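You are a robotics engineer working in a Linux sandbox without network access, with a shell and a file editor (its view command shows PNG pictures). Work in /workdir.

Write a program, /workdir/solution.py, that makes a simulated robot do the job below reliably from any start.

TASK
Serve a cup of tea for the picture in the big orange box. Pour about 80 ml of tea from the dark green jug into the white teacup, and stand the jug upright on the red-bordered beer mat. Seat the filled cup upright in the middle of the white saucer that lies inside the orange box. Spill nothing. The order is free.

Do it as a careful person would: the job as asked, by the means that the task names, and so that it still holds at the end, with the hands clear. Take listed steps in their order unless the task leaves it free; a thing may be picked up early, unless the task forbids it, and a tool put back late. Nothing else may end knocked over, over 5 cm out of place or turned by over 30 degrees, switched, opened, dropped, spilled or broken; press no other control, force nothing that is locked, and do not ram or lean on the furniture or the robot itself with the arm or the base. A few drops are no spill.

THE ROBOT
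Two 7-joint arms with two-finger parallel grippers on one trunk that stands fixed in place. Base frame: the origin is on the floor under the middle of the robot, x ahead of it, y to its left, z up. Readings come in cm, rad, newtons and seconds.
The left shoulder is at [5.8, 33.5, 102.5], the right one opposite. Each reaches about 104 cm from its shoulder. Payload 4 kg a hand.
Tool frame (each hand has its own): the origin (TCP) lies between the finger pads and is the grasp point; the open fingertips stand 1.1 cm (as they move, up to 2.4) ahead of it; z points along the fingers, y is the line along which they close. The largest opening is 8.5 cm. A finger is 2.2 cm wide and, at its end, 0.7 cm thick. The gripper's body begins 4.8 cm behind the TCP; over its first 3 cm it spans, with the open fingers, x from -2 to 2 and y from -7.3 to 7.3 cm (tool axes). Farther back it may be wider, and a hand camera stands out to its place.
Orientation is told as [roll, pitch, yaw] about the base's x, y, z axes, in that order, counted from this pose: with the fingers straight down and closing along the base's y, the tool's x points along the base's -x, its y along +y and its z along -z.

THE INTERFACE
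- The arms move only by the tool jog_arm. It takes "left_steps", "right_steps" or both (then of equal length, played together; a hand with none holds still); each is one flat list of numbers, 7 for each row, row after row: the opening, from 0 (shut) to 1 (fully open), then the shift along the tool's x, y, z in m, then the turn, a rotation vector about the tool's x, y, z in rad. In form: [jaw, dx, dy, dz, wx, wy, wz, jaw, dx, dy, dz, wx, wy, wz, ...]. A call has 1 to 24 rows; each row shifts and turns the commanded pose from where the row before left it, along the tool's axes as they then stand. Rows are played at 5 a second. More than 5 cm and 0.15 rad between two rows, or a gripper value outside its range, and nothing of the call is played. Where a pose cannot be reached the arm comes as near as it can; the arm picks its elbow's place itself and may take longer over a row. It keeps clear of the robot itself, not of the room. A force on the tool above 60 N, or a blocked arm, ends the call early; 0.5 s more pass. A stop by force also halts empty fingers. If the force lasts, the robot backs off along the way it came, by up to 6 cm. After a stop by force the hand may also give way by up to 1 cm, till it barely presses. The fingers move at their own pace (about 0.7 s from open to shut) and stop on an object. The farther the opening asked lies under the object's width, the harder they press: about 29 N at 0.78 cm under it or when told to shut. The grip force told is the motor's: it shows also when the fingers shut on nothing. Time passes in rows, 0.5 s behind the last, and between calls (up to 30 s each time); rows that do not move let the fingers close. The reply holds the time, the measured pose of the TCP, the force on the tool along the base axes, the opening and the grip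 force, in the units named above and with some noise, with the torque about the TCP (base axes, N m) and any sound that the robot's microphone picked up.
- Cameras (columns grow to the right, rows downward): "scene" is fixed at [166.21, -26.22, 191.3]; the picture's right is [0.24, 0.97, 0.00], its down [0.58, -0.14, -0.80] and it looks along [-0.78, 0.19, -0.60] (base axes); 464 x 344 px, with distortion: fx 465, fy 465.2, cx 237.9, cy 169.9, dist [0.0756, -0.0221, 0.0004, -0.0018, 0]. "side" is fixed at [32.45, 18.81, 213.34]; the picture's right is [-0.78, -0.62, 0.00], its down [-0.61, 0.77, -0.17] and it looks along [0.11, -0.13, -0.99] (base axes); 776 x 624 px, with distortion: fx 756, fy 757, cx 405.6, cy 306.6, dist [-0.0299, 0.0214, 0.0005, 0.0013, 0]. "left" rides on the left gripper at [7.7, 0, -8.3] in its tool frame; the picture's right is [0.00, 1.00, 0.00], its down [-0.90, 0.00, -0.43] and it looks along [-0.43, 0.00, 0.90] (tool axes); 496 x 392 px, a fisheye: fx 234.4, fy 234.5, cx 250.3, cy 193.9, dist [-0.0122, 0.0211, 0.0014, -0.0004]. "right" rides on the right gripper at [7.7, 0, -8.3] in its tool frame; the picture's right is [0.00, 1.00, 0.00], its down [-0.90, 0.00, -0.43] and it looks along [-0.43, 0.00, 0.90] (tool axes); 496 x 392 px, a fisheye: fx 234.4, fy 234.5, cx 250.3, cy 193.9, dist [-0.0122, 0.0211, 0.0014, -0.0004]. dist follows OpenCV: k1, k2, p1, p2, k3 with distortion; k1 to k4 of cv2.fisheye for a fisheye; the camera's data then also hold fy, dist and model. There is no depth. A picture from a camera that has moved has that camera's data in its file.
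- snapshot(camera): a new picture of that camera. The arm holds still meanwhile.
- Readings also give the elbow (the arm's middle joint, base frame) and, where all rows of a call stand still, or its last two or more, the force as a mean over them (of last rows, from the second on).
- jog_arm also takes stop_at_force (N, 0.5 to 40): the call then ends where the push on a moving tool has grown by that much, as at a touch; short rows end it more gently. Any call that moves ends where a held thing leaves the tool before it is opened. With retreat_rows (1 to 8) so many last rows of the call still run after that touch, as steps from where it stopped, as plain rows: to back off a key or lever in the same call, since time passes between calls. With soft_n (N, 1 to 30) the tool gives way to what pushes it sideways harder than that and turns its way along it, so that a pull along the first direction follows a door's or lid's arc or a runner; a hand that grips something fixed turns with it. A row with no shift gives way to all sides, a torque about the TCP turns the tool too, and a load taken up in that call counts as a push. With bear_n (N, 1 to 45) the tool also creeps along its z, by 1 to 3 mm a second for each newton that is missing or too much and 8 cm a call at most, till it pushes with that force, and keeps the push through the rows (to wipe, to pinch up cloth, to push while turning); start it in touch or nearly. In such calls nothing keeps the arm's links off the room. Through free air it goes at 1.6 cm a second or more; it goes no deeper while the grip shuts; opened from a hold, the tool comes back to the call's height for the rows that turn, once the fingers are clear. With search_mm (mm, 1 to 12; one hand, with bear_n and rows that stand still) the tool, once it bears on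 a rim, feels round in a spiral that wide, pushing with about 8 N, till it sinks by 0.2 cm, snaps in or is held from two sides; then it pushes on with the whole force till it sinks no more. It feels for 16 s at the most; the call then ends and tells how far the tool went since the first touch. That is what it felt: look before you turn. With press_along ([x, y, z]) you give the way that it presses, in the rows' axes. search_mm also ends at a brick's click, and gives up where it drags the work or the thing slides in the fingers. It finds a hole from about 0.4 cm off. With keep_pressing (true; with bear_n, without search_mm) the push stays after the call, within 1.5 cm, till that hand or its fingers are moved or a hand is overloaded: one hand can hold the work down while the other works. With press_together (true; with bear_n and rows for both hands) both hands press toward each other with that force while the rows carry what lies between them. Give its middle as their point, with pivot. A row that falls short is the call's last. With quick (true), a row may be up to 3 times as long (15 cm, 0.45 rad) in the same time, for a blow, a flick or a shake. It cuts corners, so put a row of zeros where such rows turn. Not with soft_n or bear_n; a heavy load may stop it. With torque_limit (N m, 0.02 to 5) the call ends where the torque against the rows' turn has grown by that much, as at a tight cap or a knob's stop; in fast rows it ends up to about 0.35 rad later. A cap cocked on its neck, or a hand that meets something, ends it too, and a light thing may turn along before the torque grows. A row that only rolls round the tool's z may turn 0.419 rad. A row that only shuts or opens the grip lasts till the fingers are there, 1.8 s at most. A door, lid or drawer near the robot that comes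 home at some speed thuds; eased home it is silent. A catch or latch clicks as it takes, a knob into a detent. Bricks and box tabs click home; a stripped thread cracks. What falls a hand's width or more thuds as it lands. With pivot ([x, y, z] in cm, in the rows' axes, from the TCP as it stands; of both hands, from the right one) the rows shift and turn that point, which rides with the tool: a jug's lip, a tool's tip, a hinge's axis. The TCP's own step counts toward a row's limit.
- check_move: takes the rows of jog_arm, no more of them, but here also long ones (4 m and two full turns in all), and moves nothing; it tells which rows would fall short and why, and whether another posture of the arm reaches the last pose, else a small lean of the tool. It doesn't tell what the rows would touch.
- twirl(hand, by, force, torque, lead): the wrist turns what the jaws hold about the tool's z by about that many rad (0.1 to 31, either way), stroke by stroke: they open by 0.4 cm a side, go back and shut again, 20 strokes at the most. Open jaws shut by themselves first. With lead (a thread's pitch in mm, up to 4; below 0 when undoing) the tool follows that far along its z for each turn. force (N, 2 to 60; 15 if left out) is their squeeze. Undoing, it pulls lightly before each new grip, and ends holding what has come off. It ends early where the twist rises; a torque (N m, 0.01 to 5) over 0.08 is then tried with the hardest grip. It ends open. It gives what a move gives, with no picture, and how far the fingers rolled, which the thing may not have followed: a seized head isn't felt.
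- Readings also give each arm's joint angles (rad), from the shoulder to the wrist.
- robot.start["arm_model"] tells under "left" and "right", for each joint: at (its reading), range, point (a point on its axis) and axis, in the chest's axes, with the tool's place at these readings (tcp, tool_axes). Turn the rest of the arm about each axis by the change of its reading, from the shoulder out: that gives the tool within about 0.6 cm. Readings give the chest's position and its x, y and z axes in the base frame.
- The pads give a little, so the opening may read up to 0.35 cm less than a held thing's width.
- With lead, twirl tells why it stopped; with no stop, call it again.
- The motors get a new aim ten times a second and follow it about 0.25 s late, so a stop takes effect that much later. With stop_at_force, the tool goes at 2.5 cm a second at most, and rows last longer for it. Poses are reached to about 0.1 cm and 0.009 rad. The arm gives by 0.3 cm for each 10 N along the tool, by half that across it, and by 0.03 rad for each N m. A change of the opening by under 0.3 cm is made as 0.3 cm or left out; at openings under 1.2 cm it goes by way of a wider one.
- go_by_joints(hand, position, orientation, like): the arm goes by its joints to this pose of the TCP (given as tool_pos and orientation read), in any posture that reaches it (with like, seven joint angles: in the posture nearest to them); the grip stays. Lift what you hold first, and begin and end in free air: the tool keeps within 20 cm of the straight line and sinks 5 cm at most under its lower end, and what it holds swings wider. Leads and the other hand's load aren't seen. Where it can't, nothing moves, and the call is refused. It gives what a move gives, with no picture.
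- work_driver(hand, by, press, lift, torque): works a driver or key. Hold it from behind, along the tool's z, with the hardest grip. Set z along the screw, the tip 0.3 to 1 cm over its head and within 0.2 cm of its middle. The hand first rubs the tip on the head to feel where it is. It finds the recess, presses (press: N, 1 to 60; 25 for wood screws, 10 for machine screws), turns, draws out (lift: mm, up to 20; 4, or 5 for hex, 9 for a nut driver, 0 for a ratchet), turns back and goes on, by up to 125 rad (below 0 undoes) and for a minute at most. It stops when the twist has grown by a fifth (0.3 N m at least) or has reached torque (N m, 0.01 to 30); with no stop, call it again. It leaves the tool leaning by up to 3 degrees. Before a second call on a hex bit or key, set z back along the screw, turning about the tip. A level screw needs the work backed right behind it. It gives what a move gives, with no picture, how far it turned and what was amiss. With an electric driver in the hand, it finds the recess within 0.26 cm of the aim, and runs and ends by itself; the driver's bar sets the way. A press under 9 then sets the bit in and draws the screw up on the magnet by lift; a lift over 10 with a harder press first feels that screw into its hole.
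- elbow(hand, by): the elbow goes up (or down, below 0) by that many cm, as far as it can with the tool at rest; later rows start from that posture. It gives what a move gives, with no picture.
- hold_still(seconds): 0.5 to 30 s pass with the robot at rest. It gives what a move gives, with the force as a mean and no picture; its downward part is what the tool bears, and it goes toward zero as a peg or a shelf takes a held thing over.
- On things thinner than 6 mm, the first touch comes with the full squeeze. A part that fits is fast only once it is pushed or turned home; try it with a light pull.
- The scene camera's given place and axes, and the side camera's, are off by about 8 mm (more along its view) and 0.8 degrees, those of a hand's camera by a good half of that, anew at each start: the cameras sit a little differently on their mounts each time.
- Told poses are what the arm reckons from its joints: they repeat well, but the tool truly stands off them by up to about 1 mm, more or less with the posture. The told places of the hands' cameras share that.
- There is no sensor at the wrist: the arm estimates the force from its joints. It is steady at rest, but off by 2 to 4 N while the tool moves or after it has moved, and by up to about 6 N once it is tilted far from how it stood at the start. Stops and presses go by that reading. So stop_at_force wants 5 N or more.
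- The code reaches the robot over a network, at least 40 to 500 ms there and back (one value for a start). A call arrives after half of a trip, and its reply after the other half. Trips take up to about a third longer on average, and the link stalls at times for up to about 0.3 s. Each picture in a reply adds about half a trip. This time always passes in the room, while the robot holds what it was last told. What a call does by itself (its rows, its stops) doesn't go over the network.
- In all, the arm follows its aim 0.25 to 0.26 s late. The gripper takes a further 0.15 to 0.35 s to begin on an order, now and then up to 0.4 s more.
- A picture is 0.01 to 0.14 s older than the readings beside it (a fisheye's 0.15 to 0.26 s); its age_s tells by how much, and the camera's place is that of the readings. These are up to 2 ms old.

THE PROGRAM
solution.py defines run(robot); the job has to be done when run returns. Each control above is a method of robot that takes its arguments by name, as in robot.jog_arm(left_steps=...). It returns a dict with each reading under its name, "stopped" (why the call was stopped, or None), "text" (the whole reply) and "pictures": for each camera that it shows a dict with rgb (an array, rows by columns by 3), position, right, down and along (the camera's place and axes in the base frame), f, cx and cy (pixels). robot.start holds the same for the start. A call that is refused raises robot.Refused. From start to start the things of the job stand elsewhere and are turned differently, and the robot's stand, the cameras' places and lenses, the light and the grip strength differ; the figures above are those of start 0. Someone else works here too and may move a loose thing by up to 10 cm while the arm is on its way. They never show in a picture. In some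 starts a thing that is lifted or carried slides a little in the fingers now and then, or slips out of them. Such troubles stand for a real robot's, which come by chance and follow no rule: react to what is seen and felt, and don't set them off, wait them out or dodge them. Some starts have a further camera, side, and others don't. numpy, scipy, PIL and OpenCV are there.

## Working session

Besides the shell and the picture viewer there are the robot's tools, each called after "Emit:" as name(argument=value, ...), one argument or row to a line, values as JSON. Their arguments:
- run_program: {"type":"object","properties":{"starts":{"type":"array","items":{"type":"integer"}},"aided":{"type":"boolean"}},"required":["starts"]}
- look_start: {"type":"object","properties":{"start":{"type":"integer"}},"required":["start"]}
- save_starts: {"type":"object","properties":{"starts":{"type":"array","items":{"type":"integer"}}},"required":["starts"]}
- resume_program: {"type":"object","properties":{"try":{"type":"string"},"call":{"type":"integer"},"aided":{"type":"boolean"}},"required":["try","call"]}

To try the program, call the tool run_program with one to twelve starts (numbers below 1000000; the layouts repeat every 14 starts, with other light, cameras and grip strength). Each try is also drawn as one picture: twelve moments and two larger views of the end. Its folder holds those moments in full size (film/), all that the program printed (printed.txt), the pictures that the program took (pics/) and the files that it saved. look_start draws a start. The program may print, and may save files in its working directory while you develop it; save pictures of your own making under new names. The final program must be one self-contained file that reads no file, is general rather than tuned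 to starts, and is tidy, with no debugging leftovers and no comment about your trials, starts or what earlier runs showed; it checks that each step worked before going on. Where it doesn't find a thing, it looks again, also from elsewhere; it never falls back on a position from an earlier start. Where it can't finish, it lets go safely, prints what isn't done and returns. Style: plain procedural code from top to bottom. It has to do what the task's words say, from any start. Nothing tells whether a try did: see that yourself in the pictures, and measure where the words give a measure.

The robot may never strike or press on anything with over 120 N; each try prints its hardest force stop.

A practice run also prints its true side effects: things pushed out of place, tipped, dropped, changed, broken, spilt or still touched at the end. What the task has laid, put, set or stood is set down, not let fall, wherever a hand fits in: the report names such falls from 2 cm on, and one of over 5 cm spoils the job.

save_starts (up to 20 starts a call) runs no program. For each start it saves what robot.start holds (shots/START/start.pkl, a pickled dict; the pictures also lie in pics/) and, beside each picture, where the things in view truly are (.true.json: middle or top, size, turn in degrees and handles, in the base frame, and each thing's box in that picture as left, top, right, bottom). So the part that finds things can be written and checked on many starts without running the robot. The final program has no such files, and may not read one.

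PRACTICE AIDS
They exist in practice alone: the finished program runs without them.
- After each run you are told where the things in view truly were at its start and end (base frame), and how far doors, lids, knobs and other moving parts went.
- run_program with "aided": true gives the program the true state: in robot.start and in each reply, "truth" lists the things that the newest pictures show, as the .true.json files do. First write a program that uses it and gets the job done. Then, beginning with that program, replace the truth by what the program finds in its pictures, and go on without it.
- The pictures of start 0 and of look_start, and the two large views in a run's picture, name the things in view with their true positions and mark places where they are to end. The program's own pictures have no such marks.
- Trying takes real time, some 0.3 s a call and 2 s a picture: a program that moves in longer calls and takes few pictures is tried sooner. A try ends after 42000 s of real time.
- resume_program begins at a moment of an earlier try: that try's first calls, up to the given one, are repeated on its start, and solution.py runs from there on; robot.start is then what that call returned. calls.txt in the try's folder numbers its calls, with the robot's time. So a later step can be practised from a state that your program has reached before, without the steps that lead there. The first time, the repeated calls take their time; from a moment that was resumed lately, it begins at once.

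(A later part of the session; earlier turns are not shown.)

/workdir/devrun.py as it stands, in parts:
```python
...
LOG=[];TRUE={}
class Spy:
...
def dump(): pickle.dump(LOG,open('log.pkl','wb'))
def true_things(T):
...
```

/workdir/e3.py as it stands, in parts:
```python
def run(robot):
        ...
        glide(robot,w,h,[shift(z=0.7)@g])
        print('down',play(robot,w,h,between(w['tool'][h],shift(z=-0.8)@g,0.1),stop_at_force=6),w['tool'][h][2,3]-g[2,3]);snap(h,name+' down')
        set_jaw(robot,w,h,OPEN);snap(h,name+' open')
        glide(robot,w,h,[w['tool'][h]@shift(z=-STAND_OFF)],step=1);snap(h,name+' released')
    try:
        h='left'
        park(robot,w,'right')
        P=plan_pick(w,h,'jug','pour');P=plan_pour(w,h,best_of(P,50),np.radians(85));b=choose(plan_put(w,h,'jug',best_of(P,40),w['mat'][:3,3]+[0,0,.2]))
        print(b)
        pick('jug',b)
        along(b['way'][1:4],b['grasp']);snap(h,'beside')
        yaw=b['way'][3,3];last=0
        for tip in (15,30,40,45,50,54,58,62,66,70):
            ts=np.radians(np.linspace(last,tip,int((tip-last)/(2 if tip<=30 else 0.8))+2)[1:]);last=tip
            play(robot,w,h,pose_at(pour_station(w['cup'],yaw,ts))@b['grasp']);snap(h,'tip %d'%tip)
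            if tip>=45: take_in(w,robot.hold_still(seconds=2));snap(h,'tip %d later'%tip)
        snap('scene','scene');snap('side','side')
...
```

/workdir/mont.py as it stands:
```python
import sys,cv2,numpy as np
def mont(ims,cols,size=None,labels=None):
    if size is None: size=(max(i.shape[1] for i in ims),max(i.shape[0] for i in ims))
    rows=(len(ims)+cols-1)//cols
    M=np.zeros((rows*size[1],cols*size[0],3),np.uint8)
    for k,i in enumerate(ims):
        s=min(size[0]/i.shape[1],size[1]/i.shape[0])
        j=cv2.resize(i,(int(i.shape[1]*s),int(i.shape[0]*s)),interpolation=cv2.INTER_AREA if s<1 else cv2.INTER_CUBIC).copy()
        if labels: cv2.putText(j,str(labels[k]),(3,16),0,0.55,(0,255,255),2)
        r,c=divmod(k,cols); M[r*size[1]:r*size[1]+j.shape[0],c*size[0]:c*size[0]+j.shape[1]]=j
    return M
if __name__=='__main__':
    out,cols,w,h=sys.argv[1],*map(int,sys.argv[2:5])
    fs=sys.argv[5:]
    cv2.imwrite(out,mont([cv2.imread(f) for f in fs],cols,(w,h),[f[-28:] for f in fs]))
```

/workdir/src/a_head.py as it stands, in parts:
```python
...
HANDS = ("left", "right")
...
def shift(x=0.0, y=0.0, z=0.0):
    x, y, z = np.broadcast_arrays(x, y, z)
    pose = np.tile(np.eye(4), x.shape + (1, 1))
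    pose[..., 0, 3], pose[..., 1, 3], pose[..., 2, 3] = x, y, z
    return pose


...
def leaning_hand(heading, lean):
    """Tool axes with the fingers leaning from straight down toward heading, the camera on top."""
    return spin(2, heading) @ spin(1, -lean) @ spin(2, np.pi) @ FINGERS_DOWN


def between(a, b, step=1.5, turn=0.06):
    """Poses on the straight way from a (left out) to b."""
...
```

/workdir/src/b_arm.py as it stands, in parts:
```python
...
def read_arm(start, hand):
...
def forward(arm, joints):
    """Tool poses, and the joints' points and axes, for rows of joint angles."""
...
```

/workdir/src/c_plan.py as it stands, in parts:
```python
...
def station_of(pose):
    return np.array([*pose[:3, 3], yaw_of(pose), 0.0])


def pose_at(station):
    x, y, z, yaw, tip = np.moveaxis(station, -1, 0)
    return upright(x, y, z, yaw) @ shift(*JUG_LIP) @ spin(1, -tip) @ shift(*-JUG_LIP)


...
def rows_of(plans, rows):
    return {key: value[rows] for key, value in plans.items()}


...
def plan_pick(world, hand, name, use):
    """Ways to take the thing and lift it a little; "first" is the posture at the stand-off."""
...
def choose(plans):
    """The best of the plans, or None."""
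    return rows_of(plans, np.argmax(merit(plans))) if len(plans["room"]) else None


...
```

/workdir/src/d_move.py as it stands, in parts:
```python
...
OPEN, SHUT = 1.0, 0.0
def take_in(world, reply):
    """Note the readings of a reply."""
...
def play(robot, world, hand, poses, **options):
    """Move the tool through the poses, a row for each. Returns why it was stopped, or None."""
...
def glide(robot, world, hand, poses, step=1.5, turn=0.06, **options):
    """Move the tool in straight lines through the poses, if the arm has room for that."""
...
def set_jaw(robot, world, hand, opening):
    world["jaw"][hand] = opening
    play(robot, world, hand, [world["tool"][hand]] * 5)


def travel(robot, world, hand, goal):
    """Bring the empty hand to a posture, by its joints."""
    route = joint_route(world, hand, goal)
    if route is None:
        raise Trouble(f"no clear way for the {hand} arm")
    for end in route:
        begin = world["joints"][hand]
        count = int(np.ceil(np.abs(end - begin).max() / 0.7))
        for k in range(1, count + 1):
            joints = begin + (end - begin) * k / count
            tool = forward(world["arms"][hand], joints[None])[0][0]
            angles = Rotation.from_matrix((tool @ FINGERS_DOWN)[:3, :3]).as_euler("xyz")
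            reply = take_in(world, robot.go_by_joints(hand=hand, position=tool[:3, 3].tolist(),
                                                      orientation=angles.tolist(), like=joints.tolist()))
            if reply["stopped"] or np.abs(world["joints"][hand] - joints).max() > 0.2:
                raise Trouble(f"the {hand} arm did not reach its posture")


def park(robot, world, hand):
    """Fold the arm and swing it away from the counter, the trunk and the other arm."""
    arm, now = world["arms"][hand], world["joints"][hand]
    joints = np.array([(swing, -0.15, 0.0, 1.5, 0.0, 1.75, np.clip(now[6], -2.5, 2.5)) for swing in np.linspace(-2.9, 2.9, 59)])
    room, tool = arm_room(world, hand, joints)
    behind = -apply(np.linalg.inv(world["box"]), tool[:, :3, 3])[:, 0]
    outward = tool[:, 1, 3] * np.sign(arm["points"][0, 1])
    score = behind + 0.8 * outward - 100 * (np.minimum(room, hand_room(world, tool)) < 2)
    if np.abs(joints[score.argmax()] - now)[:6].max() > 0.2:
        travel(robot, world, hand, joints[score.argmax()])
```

Emit:
run_program(
  starts=[0],
  aided=true,
)

```text
start 0: the program ran to its end; ended at 74 s after 29 calls; force stops 0; side effects: none; picture: runs/006_start0/film.png
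truly, at the start (base frame, cm): water jug middle [58.2, 35.6, 98.3], turned -57.0 degrees; teacup middle [59.6, 11.2, 97.1], turned -170.0 degrees; beer mat middle [80.0, 5.6, 94.1], turned -59.0 degrees; saucer middle [62.0, -34.0, 101.6], turned -90.0 degrees; viewing box middle [73.0, -34.0, 116.4], turned -90.0 degrees
truly, at the end (base frame, cm): water jug middle [58.2, 35.6, 98.3], turned -57.0 degrees; teacup middle [59.6, 11.2, 97.1], turned -170.0 degrees; beer mat middle [80.0, 5.6, 94.1], turned -59.0 degrees; saucer middle [62.0, -34.0, 101.6], turned -90.0 degrees; viewing box middle [73.0, -34.0, 116.4], turned -90.0 degrees
1.21 -0.04  1.2   0.02] step 0.45 err [ 0.   -0.    0.01  0.   -0.   -0.    0.01] dt 2.1
want [-0.88  0.47 -0.66  1.19  0.37  1.24 -0.24] step 0.75 err [ 0.    0.    0.01 -0.   -0.    0.    0.  ] dt 2.8
want [-0.67  0.42 -0.28  1.2   0.15  1.2  -0.1 ] step 0.37 err [-0.01 -0.   -0.01  0.    0.   -0.   -0.  ] dt 1.9
want [-0.63  0.41 -0.21  1.2   0.11  1.2  -0.07] step 0.08 err [-0.01  0.   -0.02  0.    0.01 -0.   -0.01] dt 1.1
want [-0.73  0.43 -0.38  1.2   0.2   1.2  -0.13] step 0.15 err [ 0.02 -0.    0.04 -0.   -0.02 -0.    0.01] dt 1.4
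want [-0.9  0.3  0.5  1.3 -0.4  1.2  0.5] step 0.84 err [-0.02 -0.   -0.02  0.    0.   -0.    0.  ] dt 3.0
want [-0.9  0.3  0.5  1.3 -0.4  1.2  0.5] step 0.02 err [-0.02 -0.   -0.02  0.    0.   -0.   -0.  ] dt 1.0
want [-0.3  0.5 -0.6  1.1  0.6  1.4 -1. ] step 1.5 err [ 0.03 -0.01  0.07  0.   -0.04 -0.01  0.02] dt 5.2
want [-0.3  0.5 -0.6  1.1  0.6  1.4 -1. ] step 0.07 err [ 0.03 -0.01  0.07  0.   -0.04 -0.02  0.02] dt 0.9
want [-0.5  0.4  0.   1.2  2.6 -1.2  0. ] step 2.58 err [ 0.02 -0.    0.03  0.   -0.02 -0.    0.01] dt 11.1
want [-0.5  0.4  0.   1.2  2.6 -1.2  0. ] step 0.03 err [ 0.02 -0.    0.03  0.   -0.02 -0.    0.01] dt 0.9
want [-0.9  0.3  0.3  1.2  0.   1.3  0. ] step 2.58 err [-0.02  0.   -0.03 -0.    0.01  0.01 -0.  ] dt 9.3
want [-0.9  0.3  0.3  1.2  0.   1.3  0. ] step 0.03 err [-0.02  0.   -0.03 -0.    0.01  0.   -0.  ] dt 0.9
want [-1.2  0.1  0.3  1.2  0.   1.3  0. ] step 0.28 err [ 0.01 -0.    0.02 -0.   -0.01  0.    0.01] dt 1.8
want [-1.2  0.1  0.3  1.2  0.   1.3  0. ] step 0.02 err [ 0.01 -0.    0.02 -0.   -0.01  0.    0.01] dt 0.9
want [-1.5  0.   0.3  1.3  0.   1.5  0. ] step 0.31 err [ 0.18 -0.01  0.18  0.    0.    0.    0.  ] dt 2.4
want [-1.5  0.   0.3  1.3  0.   1.5  0. ] step 0.18 err [ 0.18 -0.01  0.18  0.    0.    0.    0.  ] dt 1.3
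want [-0.9  0.5  0.3  1.2  0.   1.3  0. ] step 0.5 err [-0.01  0.   -0.02 -0.01  0.01  0.   -0.01] dt 2.2
want [-0.9  0.5  0.3  1.2  0.   1.3  0. ] step 0.02 err [-0.01  0.   -0.02 -0.    0.01  0.   -0.01] dt 1.0
-2 [-0.62  0.58  0.84  1.21 -0.32  1.34  0.22] [24.5, 47.19, 137.5] 66.7
-3 [-0.48  0.7   1.22  1.22 -0.58  1.43  0.4 ] [29.89, 46.6, 134.39] 68.4
2 [-0.54  0.63  1.03  1.21 -0.45  1.38  0.32] [27.19, 46.78, 136.1] 69.8
   [elbow 71.6] None ['left hand out of reach, approached as far as the arm can: row 1']
10 [-0.74  0.53  0.6   1.2  -0.17  1.31  0.12] [21.62, 48.02, 138.61] 71.6
-5 [-0.47  0.72  1.28  1.22 -0.63  1.45  0.43] [30.81, 46.61, 133.6] 74.0
```

```bash
cd /workdir
python3 - <<'E'
s=open('src/d_move.py').read()
s=s.replace('''            tool = forward(world["arms"][hand], joints[None])[0][0]
''','''            (tool,), (points,), _ = forward(world["arms"][hand], joints[None])
''')
s=s.replace('''np.abs(world["joints"][hand] - joints).max() > 0.2:''','''np.linalg.norm(reply[hand + "_elbow"] - points[3]) > 3.5:''')
s=s.replace("(swing, -0.15, 0.0, 1.5, 0.0, 1.75,","(swing, -0.2, 0.0, 1.55, 0.0, 1.75,")
open('src/d_move.py','w').write(s)
E
cat src/a_head.py src/b_arm.py src/c_plan.py src/d_move.py devrun.py e3.py > solution.py
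```

```text
(no output)
```

Emit:
run_program(
  starts=[6],
  aided=true,
)

```text
start 6: the program crashed; ended at 24 s after 11 calls; force stops 0; side effects: none; picture: runs/007_start6/film.png
truly, at the start (base frame, cm): water jug middle [24.2, 66.9, 98.3], turned -153.0 degrees; teacup middle [41.8, 32.3, 97.1], turned -135.0 degrees; beer mat middle [31.8, 60.2, 94.1], turned -42.0 degrees; saucer middle [74.7, 5.9, 101.6], turned -45.0 degrees
truly, at the end (base frame, cm): water jug middle [24.2, 66.9, 98.3], turned -153.0 degrees; teacup middle [41.8, 32.3, 97.1], turned -135.0 degrees; beer mat middle [31.8, 60.2, 94.1], turned -42.0 degrees; saucer middle [74.7, 5.9, 101.6], turned -45.0 degrees; bar towel middle [50.4, 85.7, 94.3], its own corners [[44.2, 62.7, 94.3], [72.2, 91.0, 94.3], [56.8, 107.7, 94.3], [28.8, 79.4, 94.4]], 100% lying open
{'grasp': array([[-0.9 ,  0.  , -0.44,  0.1 ],
       [ 0.  ,  1.  ,  0.  , -0.  ],
       [ 0.44, -0.  , -0.9 ,  7.2 ],
       [ 0.  ,  0.  ,  0.  ,  1.  ]]), 'cost': np.float64(2.717608199633055), 'joints': array([-1.25,  0.46, -0.21,  1.19, -0.23,  1.83,  2.35]), 'room': np.float64(3.249999999999967), 'way': array([[25.54, 67.58, 94.  , -2.67,  0.  ],
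       [25.54, 67.58, 95.5 , -2.67,  0.  ],
       [37.14, 54.26, 95.5 , -4.02,  0.  ],
       [48.75, 40.94, 95.5 , -5.37,  0.  ],
       [40.28, 50.57, 95.6 , -4.92,  0.  ],
       [31.8 , 60.2 , 95.7 , -4.47,  0.  ],
       [31.8 , 60.2 , 94.2 , -4.47,  0.  ]]), 'first': array([-1.31, -0.1 ,  0.12,  1.88, -0.4 ,  1.13,  1.09])}
q err [ 0.02  0.    0.02  0.   -0.   -0.    0.  ]
Traceback (most recent call last):
  File "solution.py", line 644, in run
    pick('jug',b)
    ~~~~^^^^^^^^^
  File "solution.py", line 623, in pick
    snap(h,name+' standoff')
    ~~~~^^^^^^^^^^^^^^^^^^^^
  File "solution.py", line 620, in snap
    print(tag,r['time_s'],'w',w['width'][h],'F',r.get(h+'_contact_force'),r.get(h+'_grasp_force'),[(t['name'],t['centre'],t['yaw'],t['tilt'],{k:v for k,v in t.items() if k not in ('name','centre','yaw','tilt','size','box','handles')}) for t in r['truth'] if t['name'] in ('water jug','teacup')])
              ~^^^^^^^^^^
KeyError: 'time_s'
```

```bash
cd /workdir; sed -i "s/print(tag,r\['time_s'\],'w',w\['width'\]\[h\],'F',r.get(h+'_contact_force'),r.get(h+'_grasp_force'),/p=[x[3] for x in LOG if 'time_s' in x[3]][-1];print(tag,p['time_s'],'w',w['width'][h],'F',p.get(h+'_contact_force'),p.get(h+'_grasp_force'),/; s/(t\['name'\],t\['centre'\]/(t['name'][-3:],t['centre']/; s/'box','handles')/'box','handles','foot_top_z')/; s/print(b)/print(b['way'],b['room'])/" e3.py; cat src/a_head.py src/b_arm.py src/c_plan.py src/d_move.py devrun.py e3.py > solution.py
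```

```text
(no output)
```

Emit:
run_program(
  starts=[6],
  aided=true,
)

```text
start 6: the program crashed; ended at 139 s after 91 calls; force stops 0; side effects: none; picture: runs/008_start6/film.png
truly, at the start (base frame, cm): water jug middle [24.2, 66.9, 98.3], turned -153.0 degrees; teacup middle [41.8, 32.3, 97.1], turned -135.0 degrees; beer mat middle [31.8, 60.2, 94.1], turned -42.0 degrees; saucer middle [74.7, 5.9, 101.6], turned -45.0 degrees
truly, at the end (base frame, cm): water jug middle [32.2, 57.8, 98.5], turned 105.0 degrees; teacup middle [37.8, 25.8, 97.1], turned -151.0 degrees; beer mat middle [31.7, 60.2, 94.1], turned -41.0 degrees; saucer middle [74.7, 5.9, 101.6], turned -45.0 degrees
1.2, 97.1], -136.0, 0, {})]
jug open 97.6 w 8.51 F [1.3, -0.5, 0.7] 0.0 [('jug', [32.2, 57.8, 98.5], 105.0, 0, {}), ('cup', [41.0, 31.2, 97.1], -136.0, 0, {})]
jug released 100.5 w 8.51 F [0.8, -0.2, 1.4] 0.0 [('jug', [32.2, 57.8, 98.5], 105.0, 0, {}), ('cup', [41.0, 31.2, 97.1], -136.0, 0, {})]
[[ 42.22  32.38  94.    -2.37   0.  ]
 [ 42.22  32.38  95.5   -2.37   0.  ]
 [ 40.79  29.35  95.5   -2.5    0.  ]
 [ 39.37  26.33  95.5   -2.63   0.  ]
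 [ 39.37  26.33 104.3   -2.63   0.  ]
 [ 38.09  15.16 104.3   -2.63   0.  ]
 [ 44.46   8.79 104.3   -2.63   0.  ]
 [ 55.63   7.24 104.3   -2.63   0.  ]
 [ 74.7    5.9  104.3   -2.63   0.  ]
 [ 74.7    5.9  101.2   -2.63   0.  ]] 1.8554372697854626
q err [ 0.01 -0.    0.01  0.    0.01 -0.   -0.01]
cup standoff 128.5 w 8.51 F [-4.4, 0.6, 3.3] 0.2 [('jug', [32.2, 57.8, 98.5], 105.0, 0, {}), ('cup', [41.0, 31.2, 97.1], -136.0, 0, {})]
cup near 130.1 w 8.51 F [-4.5, -0.1, 2.0] 0.1 [('jug', [32.2, 57.8, 98.5], 105.0, 0, {}), ('cup', [41.0, 31.2, 97.1], -136.0, 0, {})]
cup at 132.8 w 8.51 F [-4.7, 0.1, 1.0] 0.1 [('jug', [32.2, 57.8, 98.5], 105.0, 0, {}), ('cup', [41.0, 31.2, 97.1], -136.0, 0, {})]
cup gripped 134.9 w 7.89 F [-4.6, -0.1, 1.0] 23.4 [('jug', [32.2, 57.8, 98.5], 105.0, 0, {}), ('cup', [41.0, 31.2, 97.1], -136.0, 0, {})]
cup lifted 136.2 w 7.89 F [-4.8, 0.4, -0.4] 24.2 [('jug', [32.2, 57.8, 98.5], 105.0, 0, {}), ('cup', [40.9, 31.1, 98.5], -136.0, 0, {})]
   [jog_arm 139.2] stopped in row 11 (right hand): the held thing left the tool; the commanded pose is now the measured one ['stopped in row 11 (right hand): the held thing left the tool; the commanded pose is now the measured one']
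Traceback (most recent call last):
  File "solution.py", line 658, in run
    along(b['way'][1:-2],b['grasp']);snap(h,'mouth')
    ~~~~~^^^^^^^^^^^^^^^^^^^^^^^^^^^
  File "solution.py", line 631, in along
    glide(robot,w,h,pose_at(spread(way[None],1.4,0.055)[0])@grasp,step=2,turn=0.1)
    ~~~~~^^^^^^^^^^^^^^^^^^^^^^^^^^^^^^^^^^^^^^^^^^^^^^^^^^^^^^^^^^^^^^^^^^^^^^^^^
  File "solution.py", line 551, in glide
    raise Trouble(f"the {hand} hand was stopped: {stopped}")
<run_path>.Trouble: the right hand was stopped: stopped in row 11 (right hand): the held thing left the tool; the commanded pose is now the measured one
```

```bash
cd /workdir; sed -n '8,60p' runs/008_start6/printed.txt | sed "s/, {})/)/g" | cut -c1-170 | head -42; cat > show.py <<'E'
import sys,pickle,cv2,numpy as np
from mont import mont
L=pickle.load(open(sys.argv[1]+'/log.pkl','rb'));cols=int(sys.argv[2]);sel=sys.argv[3:]
P=[(f'{i} {t}',list(r['pictures'].values())[0]['rgb'][...,::-1]) for i,(n,t,k,r) in enumerate(L) if n=='snapshot' and (not sel or t in sel or str(i) in sel)]
w=min(496,1600//cols);cv2.imwrite('my/a.png',mont([p for _,p in P],cols,(w,w*392//496),[t for t,_ in P]))
E
python3 show.py runs/008_start6 4 "jug standoff" "jug gripped" "beside" "tip 30" "tip 45" "tip 50" "tip 50 later" "tip 54" "tip 58" "tip 62" "tip 66" "tip 70" "tip 70 later" righted "jug above" "cup gripped"
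```

```text
q err [-0.02  0.   -0.02  0.   -0.   -0.   -0.  ]
jug standoff 21.9 w 8.51 F [1.6, 1.2, -0.5] 0.0 [('jug', [24.2, 66.9, 98.3], -153.0, 0), ('cup', [41.8, 32.3, 97.1], -135.0, 0)]
jug near 23.4 w 8.51 F [0.5, 1.6, -0.1] 0.0 [('jug', [24.2, 66.9, 98.3], -153.0, 0), ('cup', [41.8, 32.3, 97.1], -135.0, 0)]
jug at 25.9 w 8.51 F [1.4, 1.9, -0.4] 0.1 [('jug', [24.2, 66.9, 98.3], -153.0, 0), ('cup', [41.8, 32.3, 97.1], -135.0, 0)]
jug gripped 28.1 w 6.27 F [2.0, 2.2, -0.3] 24.1 [('jug', [24.2, 67.0, 98.3], -153.0, 0), ('cup', [41.8, 32.3, 97.1], -135.0, 0)]
jug lifted 29.4 w 6.27 F [0.9, 1.9, -4.3] 24.0 [('jug', [24.2, 67.0, 99.8], -153.0, 1), ('cup', [41.8, 32.3, 97.1], -135.0, 0)]
beside 41.4 w 6.24 F [0.2, -1.1, -2.7] 22.1 [('jug', [49.6, 42.0, 99.2], 50.0, 2), ('cup', [41.8, 32.3, 97.1], -135.0, 0)]
tip 15 43.7 w 6.24 F [-0.2, 0.0, -2.4] 22.4 [('jug', [49.0, 41.1, 101.1], 50.0, 13), ('cup', [41.8, 32.3, 97.1], -135.0, 0)]
tip 30 46.1 w 6.24 F [1.0, 1.0, -3.0] 22.2 [('jug', [48.1, 40.1, 101.9], 50.0, 18), ('cup', [41.7, 32.2, 97.1], -135.0, 0)]
tip 40 49.4 w 6.24 F [1.6, 2.1, -2.3] 22.5 [('jug', [47.9, 39.8, 102.0], 49.0, 21), ('cup', [41.5, 31.9, 97.1], -136.0, 0)]
tip 45 51.5 w 6.24 F [1.0, 1.1, -4.3] 22.0 [('jug', [47.8, 39.8, 102.3], 49.0, 25), ('cup', [41.5, 31.9, 97.1], -136.0, 0)]
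tip 45 later 54.3 w 6.24 F [1.0, 1.1, -4.3] 22.5 [('jug', [47.8, 39.8, 102.3], 49.0, 25), ('cup', [41.5, 31.9, 97.1], -136.0, 0)]
tip 50 56.4 w 6.24 F [0.5, 1.2, -2.8] 22.3 [('jug', [47.9, 39.7, 102.5], 49.0, 29), ('cup', [41.5, 31.9, 97.1], -136.0, 0)]
tip 50 later 59.1 w 6.24 F [0.5, 1.3, -2.8] 22.3 [('jug', [47.9, 39.7, 102.5], 49.0, 29), ('cup', [41.5, 31.9, 97.1], -136.0, 0)]
tip 54 61.1 w 6.24 F [0.3, 1.6, -3.7] 22.3 [('jug', [47.8, 39.7, 102.8], 48.0, 33), ('cup', [41.5, 31.9, 97.1], -136.0, 0)]
tip 54 later 63.8 w 6.24 F [0.3, 1.6, -3.7] 22.3 [('jug', [47.8, 39.7, 102.8], 48.0, 33), ('cup', [41.5, 31.9, 97.1], -136.0, 0)]
tip 58 65.8 w 6.24 F [-0.2, 0.9, -3.6] 22.9 [('jug', [47.8, 39.7, 103.1], 48.0, 36), ('cup', [41.5, 31.9, 97.1], -136.0, 0)]
tip 58 later 68.6 w 6.24 F [0.0, 1.0, -3.6] 22.8 [('jug', [47.8, 39.7, 103.0], 48.0, 36), ('cup', [41.5, 31.9, 97.1], -136.0, 0)]
tip 62 70.5 w 6.24 F [0.2, 1.2, -3.6] 22.7 [('jug', [47.7, 39.5, 103.3], 48.0, 39), ('cup', [41.5, 31.9, 97.1], -136.0, 0)]
tip 62 later 73.2 w 6.24 F [0.2, 1.2, -3.7] 22.6 [('jug', [47.7, 39.5, 103.3], 48.0, 39), ('cup', [41.5, 31.9, 97.1], -136.0, 0)]
tip 66 75.2 w 6.24 F [0.2, 2.7, -4.4] 22.2 [('jug', [47.8, 39.6, 103.6], 48.0, 43), ('cup', [41.5, 31.9, 97.1], -136.0, 0)]
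tip 66 later 77.9 w 6.24 F [0.2, 2.7, -4.4] 22.0 [('jug', [47.7, 39.6, 103.5], 48.0, 43), ('cup', [41.5, 31.9, 97.1], -136.0, 0)]
tip 70 79.8 w 6.24 F [1.1, 2.1, -4.2] 22.5 [('jug', [47.6, 39.4, 103.7], 48.0, 46), ('cup', [41.5, 31.9, 97.1], -136.0, 0)]
tip 70 later 82.6 w 6.24 F [1.1, 2.1, -4.2] 22.2 [('jug', [47.6, 39.4, 103.7], 48.0, 46), ('cup', [41.5, 31.9, 97.1], -136.0, 0)]
scene 82.6 w 6.24 F [1.1, 2.1, -4.2] 22.2 [('jug', [47.6, 39.4, 103.7], 48.0, 46), ('cup', [41.5, 31.9, 97.1], -136.0, 0)]
side 82.6 w 6.24 F [1.1, 2.1, -4.2] 22.2 [('jug', [47.6, 39.4, 103.7], 48.0, 46), ('cup', [41.5, 31.9, 97.1], -136.0, 0)]
righted 88.4 w 6.24 F [-0.1, -1.1, -1.2] 22.4 [('jug', [48.4, 40.5, 99.0], 49.0, 24), ('cup', [41.0, 31.2, 97.1], -136.0, 0)]
jug above 93.1 w 6.24 F [1.5, -0.1, -2.1] 22.5 [('jug', [31.9, 59.7, 99.0], 101.0, 24), ('cup', [41.0, 31.2, 97.1], -136.0, 0)]
   [jog_arm 95.5] stopped in row 4 (left hand): the force on the tool changed by as much as was asked; the commanded pose now lies on the row's line, as far along as the 
down stopped in row 4 (left hand): the force on the tool changed by as much as was asked; the commanded pose now lies on the row's line, as far along as the tool got 1.13
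jug down 95.5 w 6.24 F [1.1, -0.5, -1.8] 22.7 [('jug', [31.9, 59.7, 98.7], 101.0, 24), ('cup', [41.0, 31.2, 97.1], -136.0, 0)]
jug open 97.6 w 8.51 F [1.3, -0.5, 0.7] 0.0 [('jug', [32.2, 57.8, 98.5], 105.0, 0), ('cup', [41.0, 31.2, 97.1], -136.0, 0)]
jug released 100.5 w 8.51 F [0.8, -0.2, 1.4] 0.0 [('jug', [32.2, 57.8, 98.5], 105.0, 0), ('cup', [41.0, 31.2, 97.1], -136.0, 0)]
[[ 42.22  32.38  94.    -2.37   0.  ]
 [ 42.22  32.38  95.5   -2.37   0.  ]
 [ 40.79  29.35  95.5   -2.5    0.  ]
 [ 39.37  26.33  95.5   -2.63   0.  ]
 [ 39.37  26.33 104.3   -2.63   0.  ]
 [ 38.09  15.16 104.3   -2.63   0.  ]
 [ 44.46   8.79 104.3   -2.63   0.  ]
 [ 55.63   7.24 104.3   -2.63   0.  ]
 [ 74.7    5.9  104.3   -2.63   0.  ]
```

View /workdir/my/a.png

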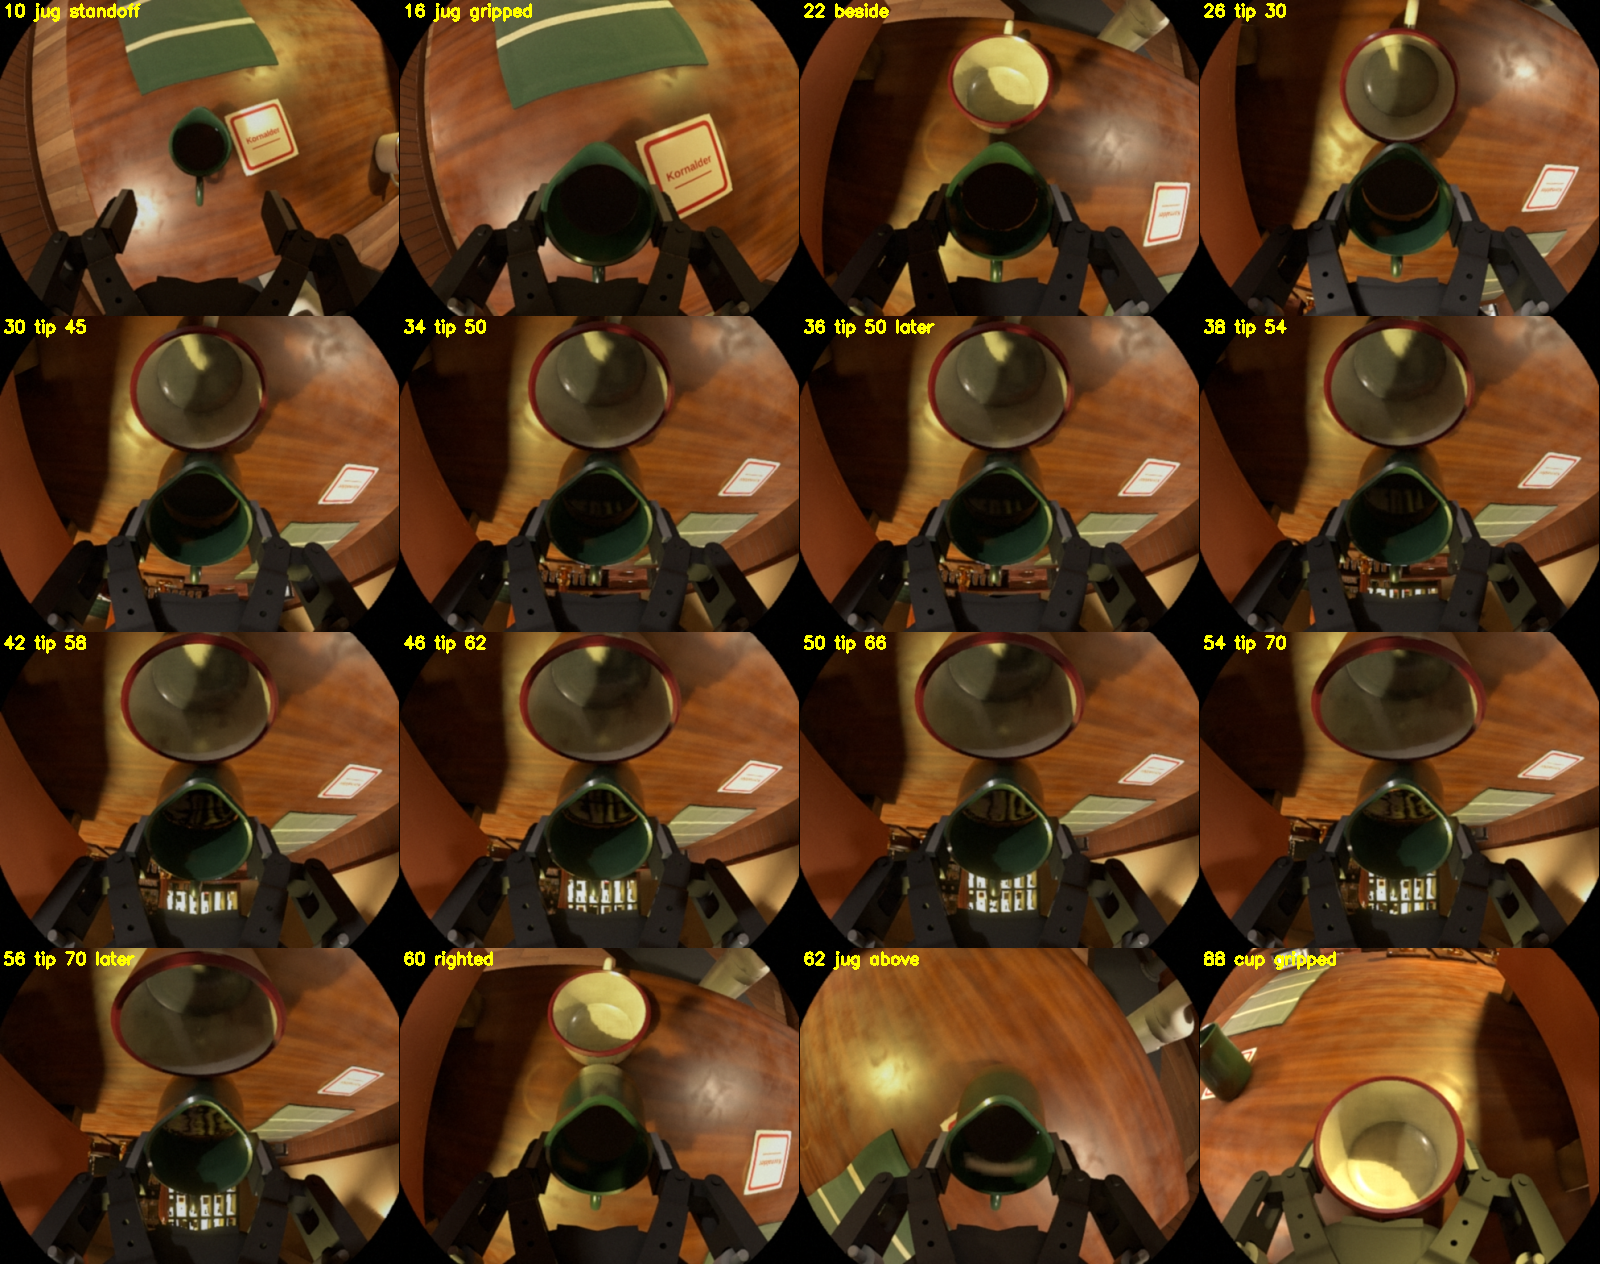

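```bash
cd /workdir
cat > e5.py <<'E'
def run(robot):
    robot=Spy(robot)
    w={'arms':{h:read_arm(robot.start,h) for h in HANDS},'joints':{},'tool':{},'width':{},'jaw':dict.fromkeys(HANDS,OPEN)}
    take_in(w,robot.start);w.update(true_things(TRUE));h='left'
    def snap(tag):
        robot.tag=tag;r=robot.snapshot(camera=h);robot.tag='';return TRUE['water jug']
    try:
        P=plan_pick(w,h,'jug','pour');P=rows_of(P,(abs(P['grasp'][:,1,1])>0.99)&(abs(P['first'][:,6])<1.8));b=choose(P)
        travel(robot,w,h,b['first'])
        for nm,x,z,lean,back,op in [('neck',0,8.3,26,0,1),('neck',0,7.9,40,0.3,1),('neck',0,7.5,40,0.3,1),('neck',0,8.8,26,0,1),('belly',0,5.6,15,0,1),('handle',5.4,6.8,20,0,.4),('handle',5.5,6.9,35,0,.4),('handle',5.6,6.6,50,0,.4)]:
            snap('look');w.update(true_things(TRUE));J=w['jug']
            G=shift(x,0,z)@leaning_hand(np.pi,np.radians(lean))@shift(z=-back);g=J@G
            try:
                glide(robot,w,h,[g@shift(z=-8)],step=3,turn=0.12);set_jaw(robot,w,h,op)
                glide(robot,w,h,[g],step=1,stop_at_force=8)
                set_jaw(robot,w,h,SHUT);out=[w['width'][h],LOG[-1][3]['left_grasp_force'],snap('grip')['tilt']]
                last=0;st=station_of(J)+[0,0,4.5,0,0];glide(robot,w,h,[pose_at(st)@G],step=1);t=snap('%s %s %s'%(nm,z,lean));out+=['lift',t['tilt'],t['foot_top_z'][0]]
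                for tip in (20,36,36,0,-20,0):
                    ps=[pose_at(st+[0,0,0,0,np.radians(a)])@G for a in np.linspace(last,tip,12)];last=tip
                    play(robot,w,h,ps);out+=['%d:%d'%(tip,snap('tip')['tilt'])]
                print(nm,x,z,lean,*out,w['width'][h])
                glide(robot,w,h,[shift(z=1.5)@g],step=1);play(robot,w,h,between(w['tool'][h],g,0.2),stop_at_force=6)
            except Trouble as e: print(nm,z,lean,e)
            set_jaw(robot,w,h,op);glide(robot,w,h,[w['tool'][h]@shift(z=-8)],step=2)
    finally: dump()
E
cat src/a_head.py src/b_arm.py src/c_plan.py src/d_move.py devrun.py e5.py > solution.py
```

```text
(no output)
```

Emit:
run_program(
  starts=[6,5],
  aided=true,
)

```text
start 6: the program ran to its end; ended at 282 s after 177 calls; force stops 0; side effects: spilled 30 ml or g; spilled 36 ml, which were soaked up; something was spilt; picture: runs/009_start6/film.png
truly, at the start (base frame, cm): water jug middle [24.2, 66.9, 98.3], turned -153.0 degrees; teacup middle [41.8, 32.3, 97.1], turned -135.0 degrees; beer mat middle [31.8, 60.2, 94.1], turned -42.0 degrees; saucer middle [74.7, 5.9, 101.6], turned -45.0 degrees
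truly, at the end (base frame, cm): water jug middle [28.8, 68.5, 98.3], turned -134.0 degrees; teacup middle [41.8, 32.3, 97.1], turned -135.0 degrees; beer mat middle [32.9, 56.8, 94.1], turned -55.0 degrees; saucer middle [74.7, 5.9, 101.6], turned -45.0 degrees; bar towel middle [50.4, 85.7, 94.3], its own corners [[44.2, 62.7, 94.3], [72.2, 91.0, 94.3], [56.8, 107.7, 94.3], [28.8, 79.4, 94.3]], 100% lying open
   [jog_arm 17.7] stopped in row 5 (left hand): the held thing left the tool; the commanded pose is now the measured one ['stopped in row 5 (left hand): the held thing left the tool; the commanded pose is now the measured one']
neck 8.3 26 the left hand was stopped: stopped in row 5 (left hand): the held thing left the tool; the commanded pose is now the measured one
neck 0 7.9 40 6.24 23.6 0 lift 0 98.4 20:16 36:15 36:15 0:20 -20:23 0:2 6.24
neck 0 7.5 40 6.24 23.6 0 lift 0 98.4 20:15 36:13 36:13 0:21 -20:25 0:5 6.24
   [jog_arm 91.9] stopped in row 8 (left hand): the force on the tool changed by as much as was asked; the commanded pose now lies on the row's line, as far along as the tool got ["stopped in row 8 (left hand): the force on the tool changed by as much as was asked; the commanded pose now lies on the row's line, as far along as the tool got"]
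neck 0 8.8 26 6.24 23.5 0 lift 0 98.6 20:15 36:15 36:15 0:20 -20:22 0:1 6.24
belly 0 5.6 15 6.57 23.5 0 lift 0 98.4 20:20 36:36 36:36 0:0 -20:20 0:0 6.57
handle 5.4 6.8 20 0.82 23.7 0 lift 33 93.9 20:53 36:69 36:70 0:33 -20:10 0:28 0.79
   [jog_arm 202.3] stopped in row 8 (left hand): the force on the tool changed by as much as was asked; the commanded pose now lies on the row's line, as far along as the tool got ["stopped in row 8 (left hand): the force on the tool changed by as much as was asked; the commanded pose now lies on the row's line, as far along as the tool got"]
handle 5.5 6.9 35 0.79 23.6 0 lift 0 98.5 20:20 36:44 36:44 0:8 -20:12 0:8 0.79
   [jog_arm 277.3] None ['left hand out of reach, approached as far as the arm can: row 1 (row 1: joint 4 at its end (1 is at the shoulder); short by 0.6 cm and 0.035 rad)']
handle 6.6 50 the left hand fell short of its aim

start 5: the program crashed; ended at 156 s after 93 calls; force stops 0; side effects: spilled 26 ml or g; spare jug was dropped, not set down; something was spilt; picture: runs/009_start5/film.png
truly, at the start (base frame, cm): water jug middle [62.0, 28.9, 98.3], turned 136.0 degrees; teacup middle [52.3, 4.9, 97.1], turned -157.0 degrees; beer mat middle [83.2, 0.1, 94.1], turned -85.0 degrees; saucer middle [57.0, -45.8, 101.6], turned -90.0 degrees
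truly, at the end (base frame, cm): water jug middle [62.3, 28.1, 98.3], turned 133.0 degrees; teacup middle [52.3, 4.9, 97.1], turned -157.0 degrees; beer mat middle [83.2, 0.1, 94.1], turned -85.0 degrees; saucer middle [57.0, -45.8, 101.6], turned -90.0 degrees; bar towel middle [96.2, 19.9, 94.3], its own corners [[75.6, 8.1, 94.3], [115.4, 8.3, 94.3], [116.3, 31.0, 94.3], [76.5, 30.8, 94.4]], 100% lying open
neck 0 8.3 26 6.24 33.9 0 lift 0 98.5 20:19 36:21 36:21 0:16 -20:30 0:9 6.24
   [jog_arm 48.7] stopped in row 8 (left hand): the force on the tool changed by as much as was asked; the commanded pose now lies on the row's line, as far along as the tool got ["stopped in row 8 (left hand): the force on the tool changed by as much as was asked; the commanded pose now lies on the row's line, as far along as the tool got"]
neck 0 7.9 40 6.24 34.6 0 lift 0 98.6 20:19 36:22 36:22 0:16 -20:30 0:9 6.24
neck 0 7.5 40 6.24 34.7 0 lift 0 98.5 20:20 36:36 36:36 0:1 -20:20 0:0 6.24
   [jog_arm 151.3] None ['left hand out of reach, approached as far as the arm can: row 1 (row 1: joint 6 at its end (1 is at the shoulder); short by 0.4 cm and 0.052 rad)']
   [jog_arm 152.8] None ['left hand out of reach, approached as far as the arm can: row 1 (row 1: joint 6 at its end (1 is at the shoulder); short by 0.4 cm and 0.052 rad)']
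neck 8.8 26 the left hand fell short of its aim
   [jog_arm 156.0] None ['left hand out of reach, approached as far as the arm can: row 1 (row 1: joint 6 at its end (1 is at the shoulder); short by 1.3 cm and 0.0 rad)']
Traceback (most recent call last):
  File "solution.py", line 637, in run
    set_jaw(robot,w,h,op);glide(robot,w,h,[w['tool'][h]@shift(z=-8)],step=2)
                          ~~~~~^^^^^^^^^^^^^^^^^^^^^^^^^^^^^^^^^^^^^^^^^^^^^
  File "solution.py", line 549, in glide
    stopped = play(robot, world, hand, rows, **options)
  File "solution.py", line 539, in play
    raise Trouble(f"the {hand} hand fell short of its aim")
<run_path>.Trouble: the left hand fell short of its aim
```

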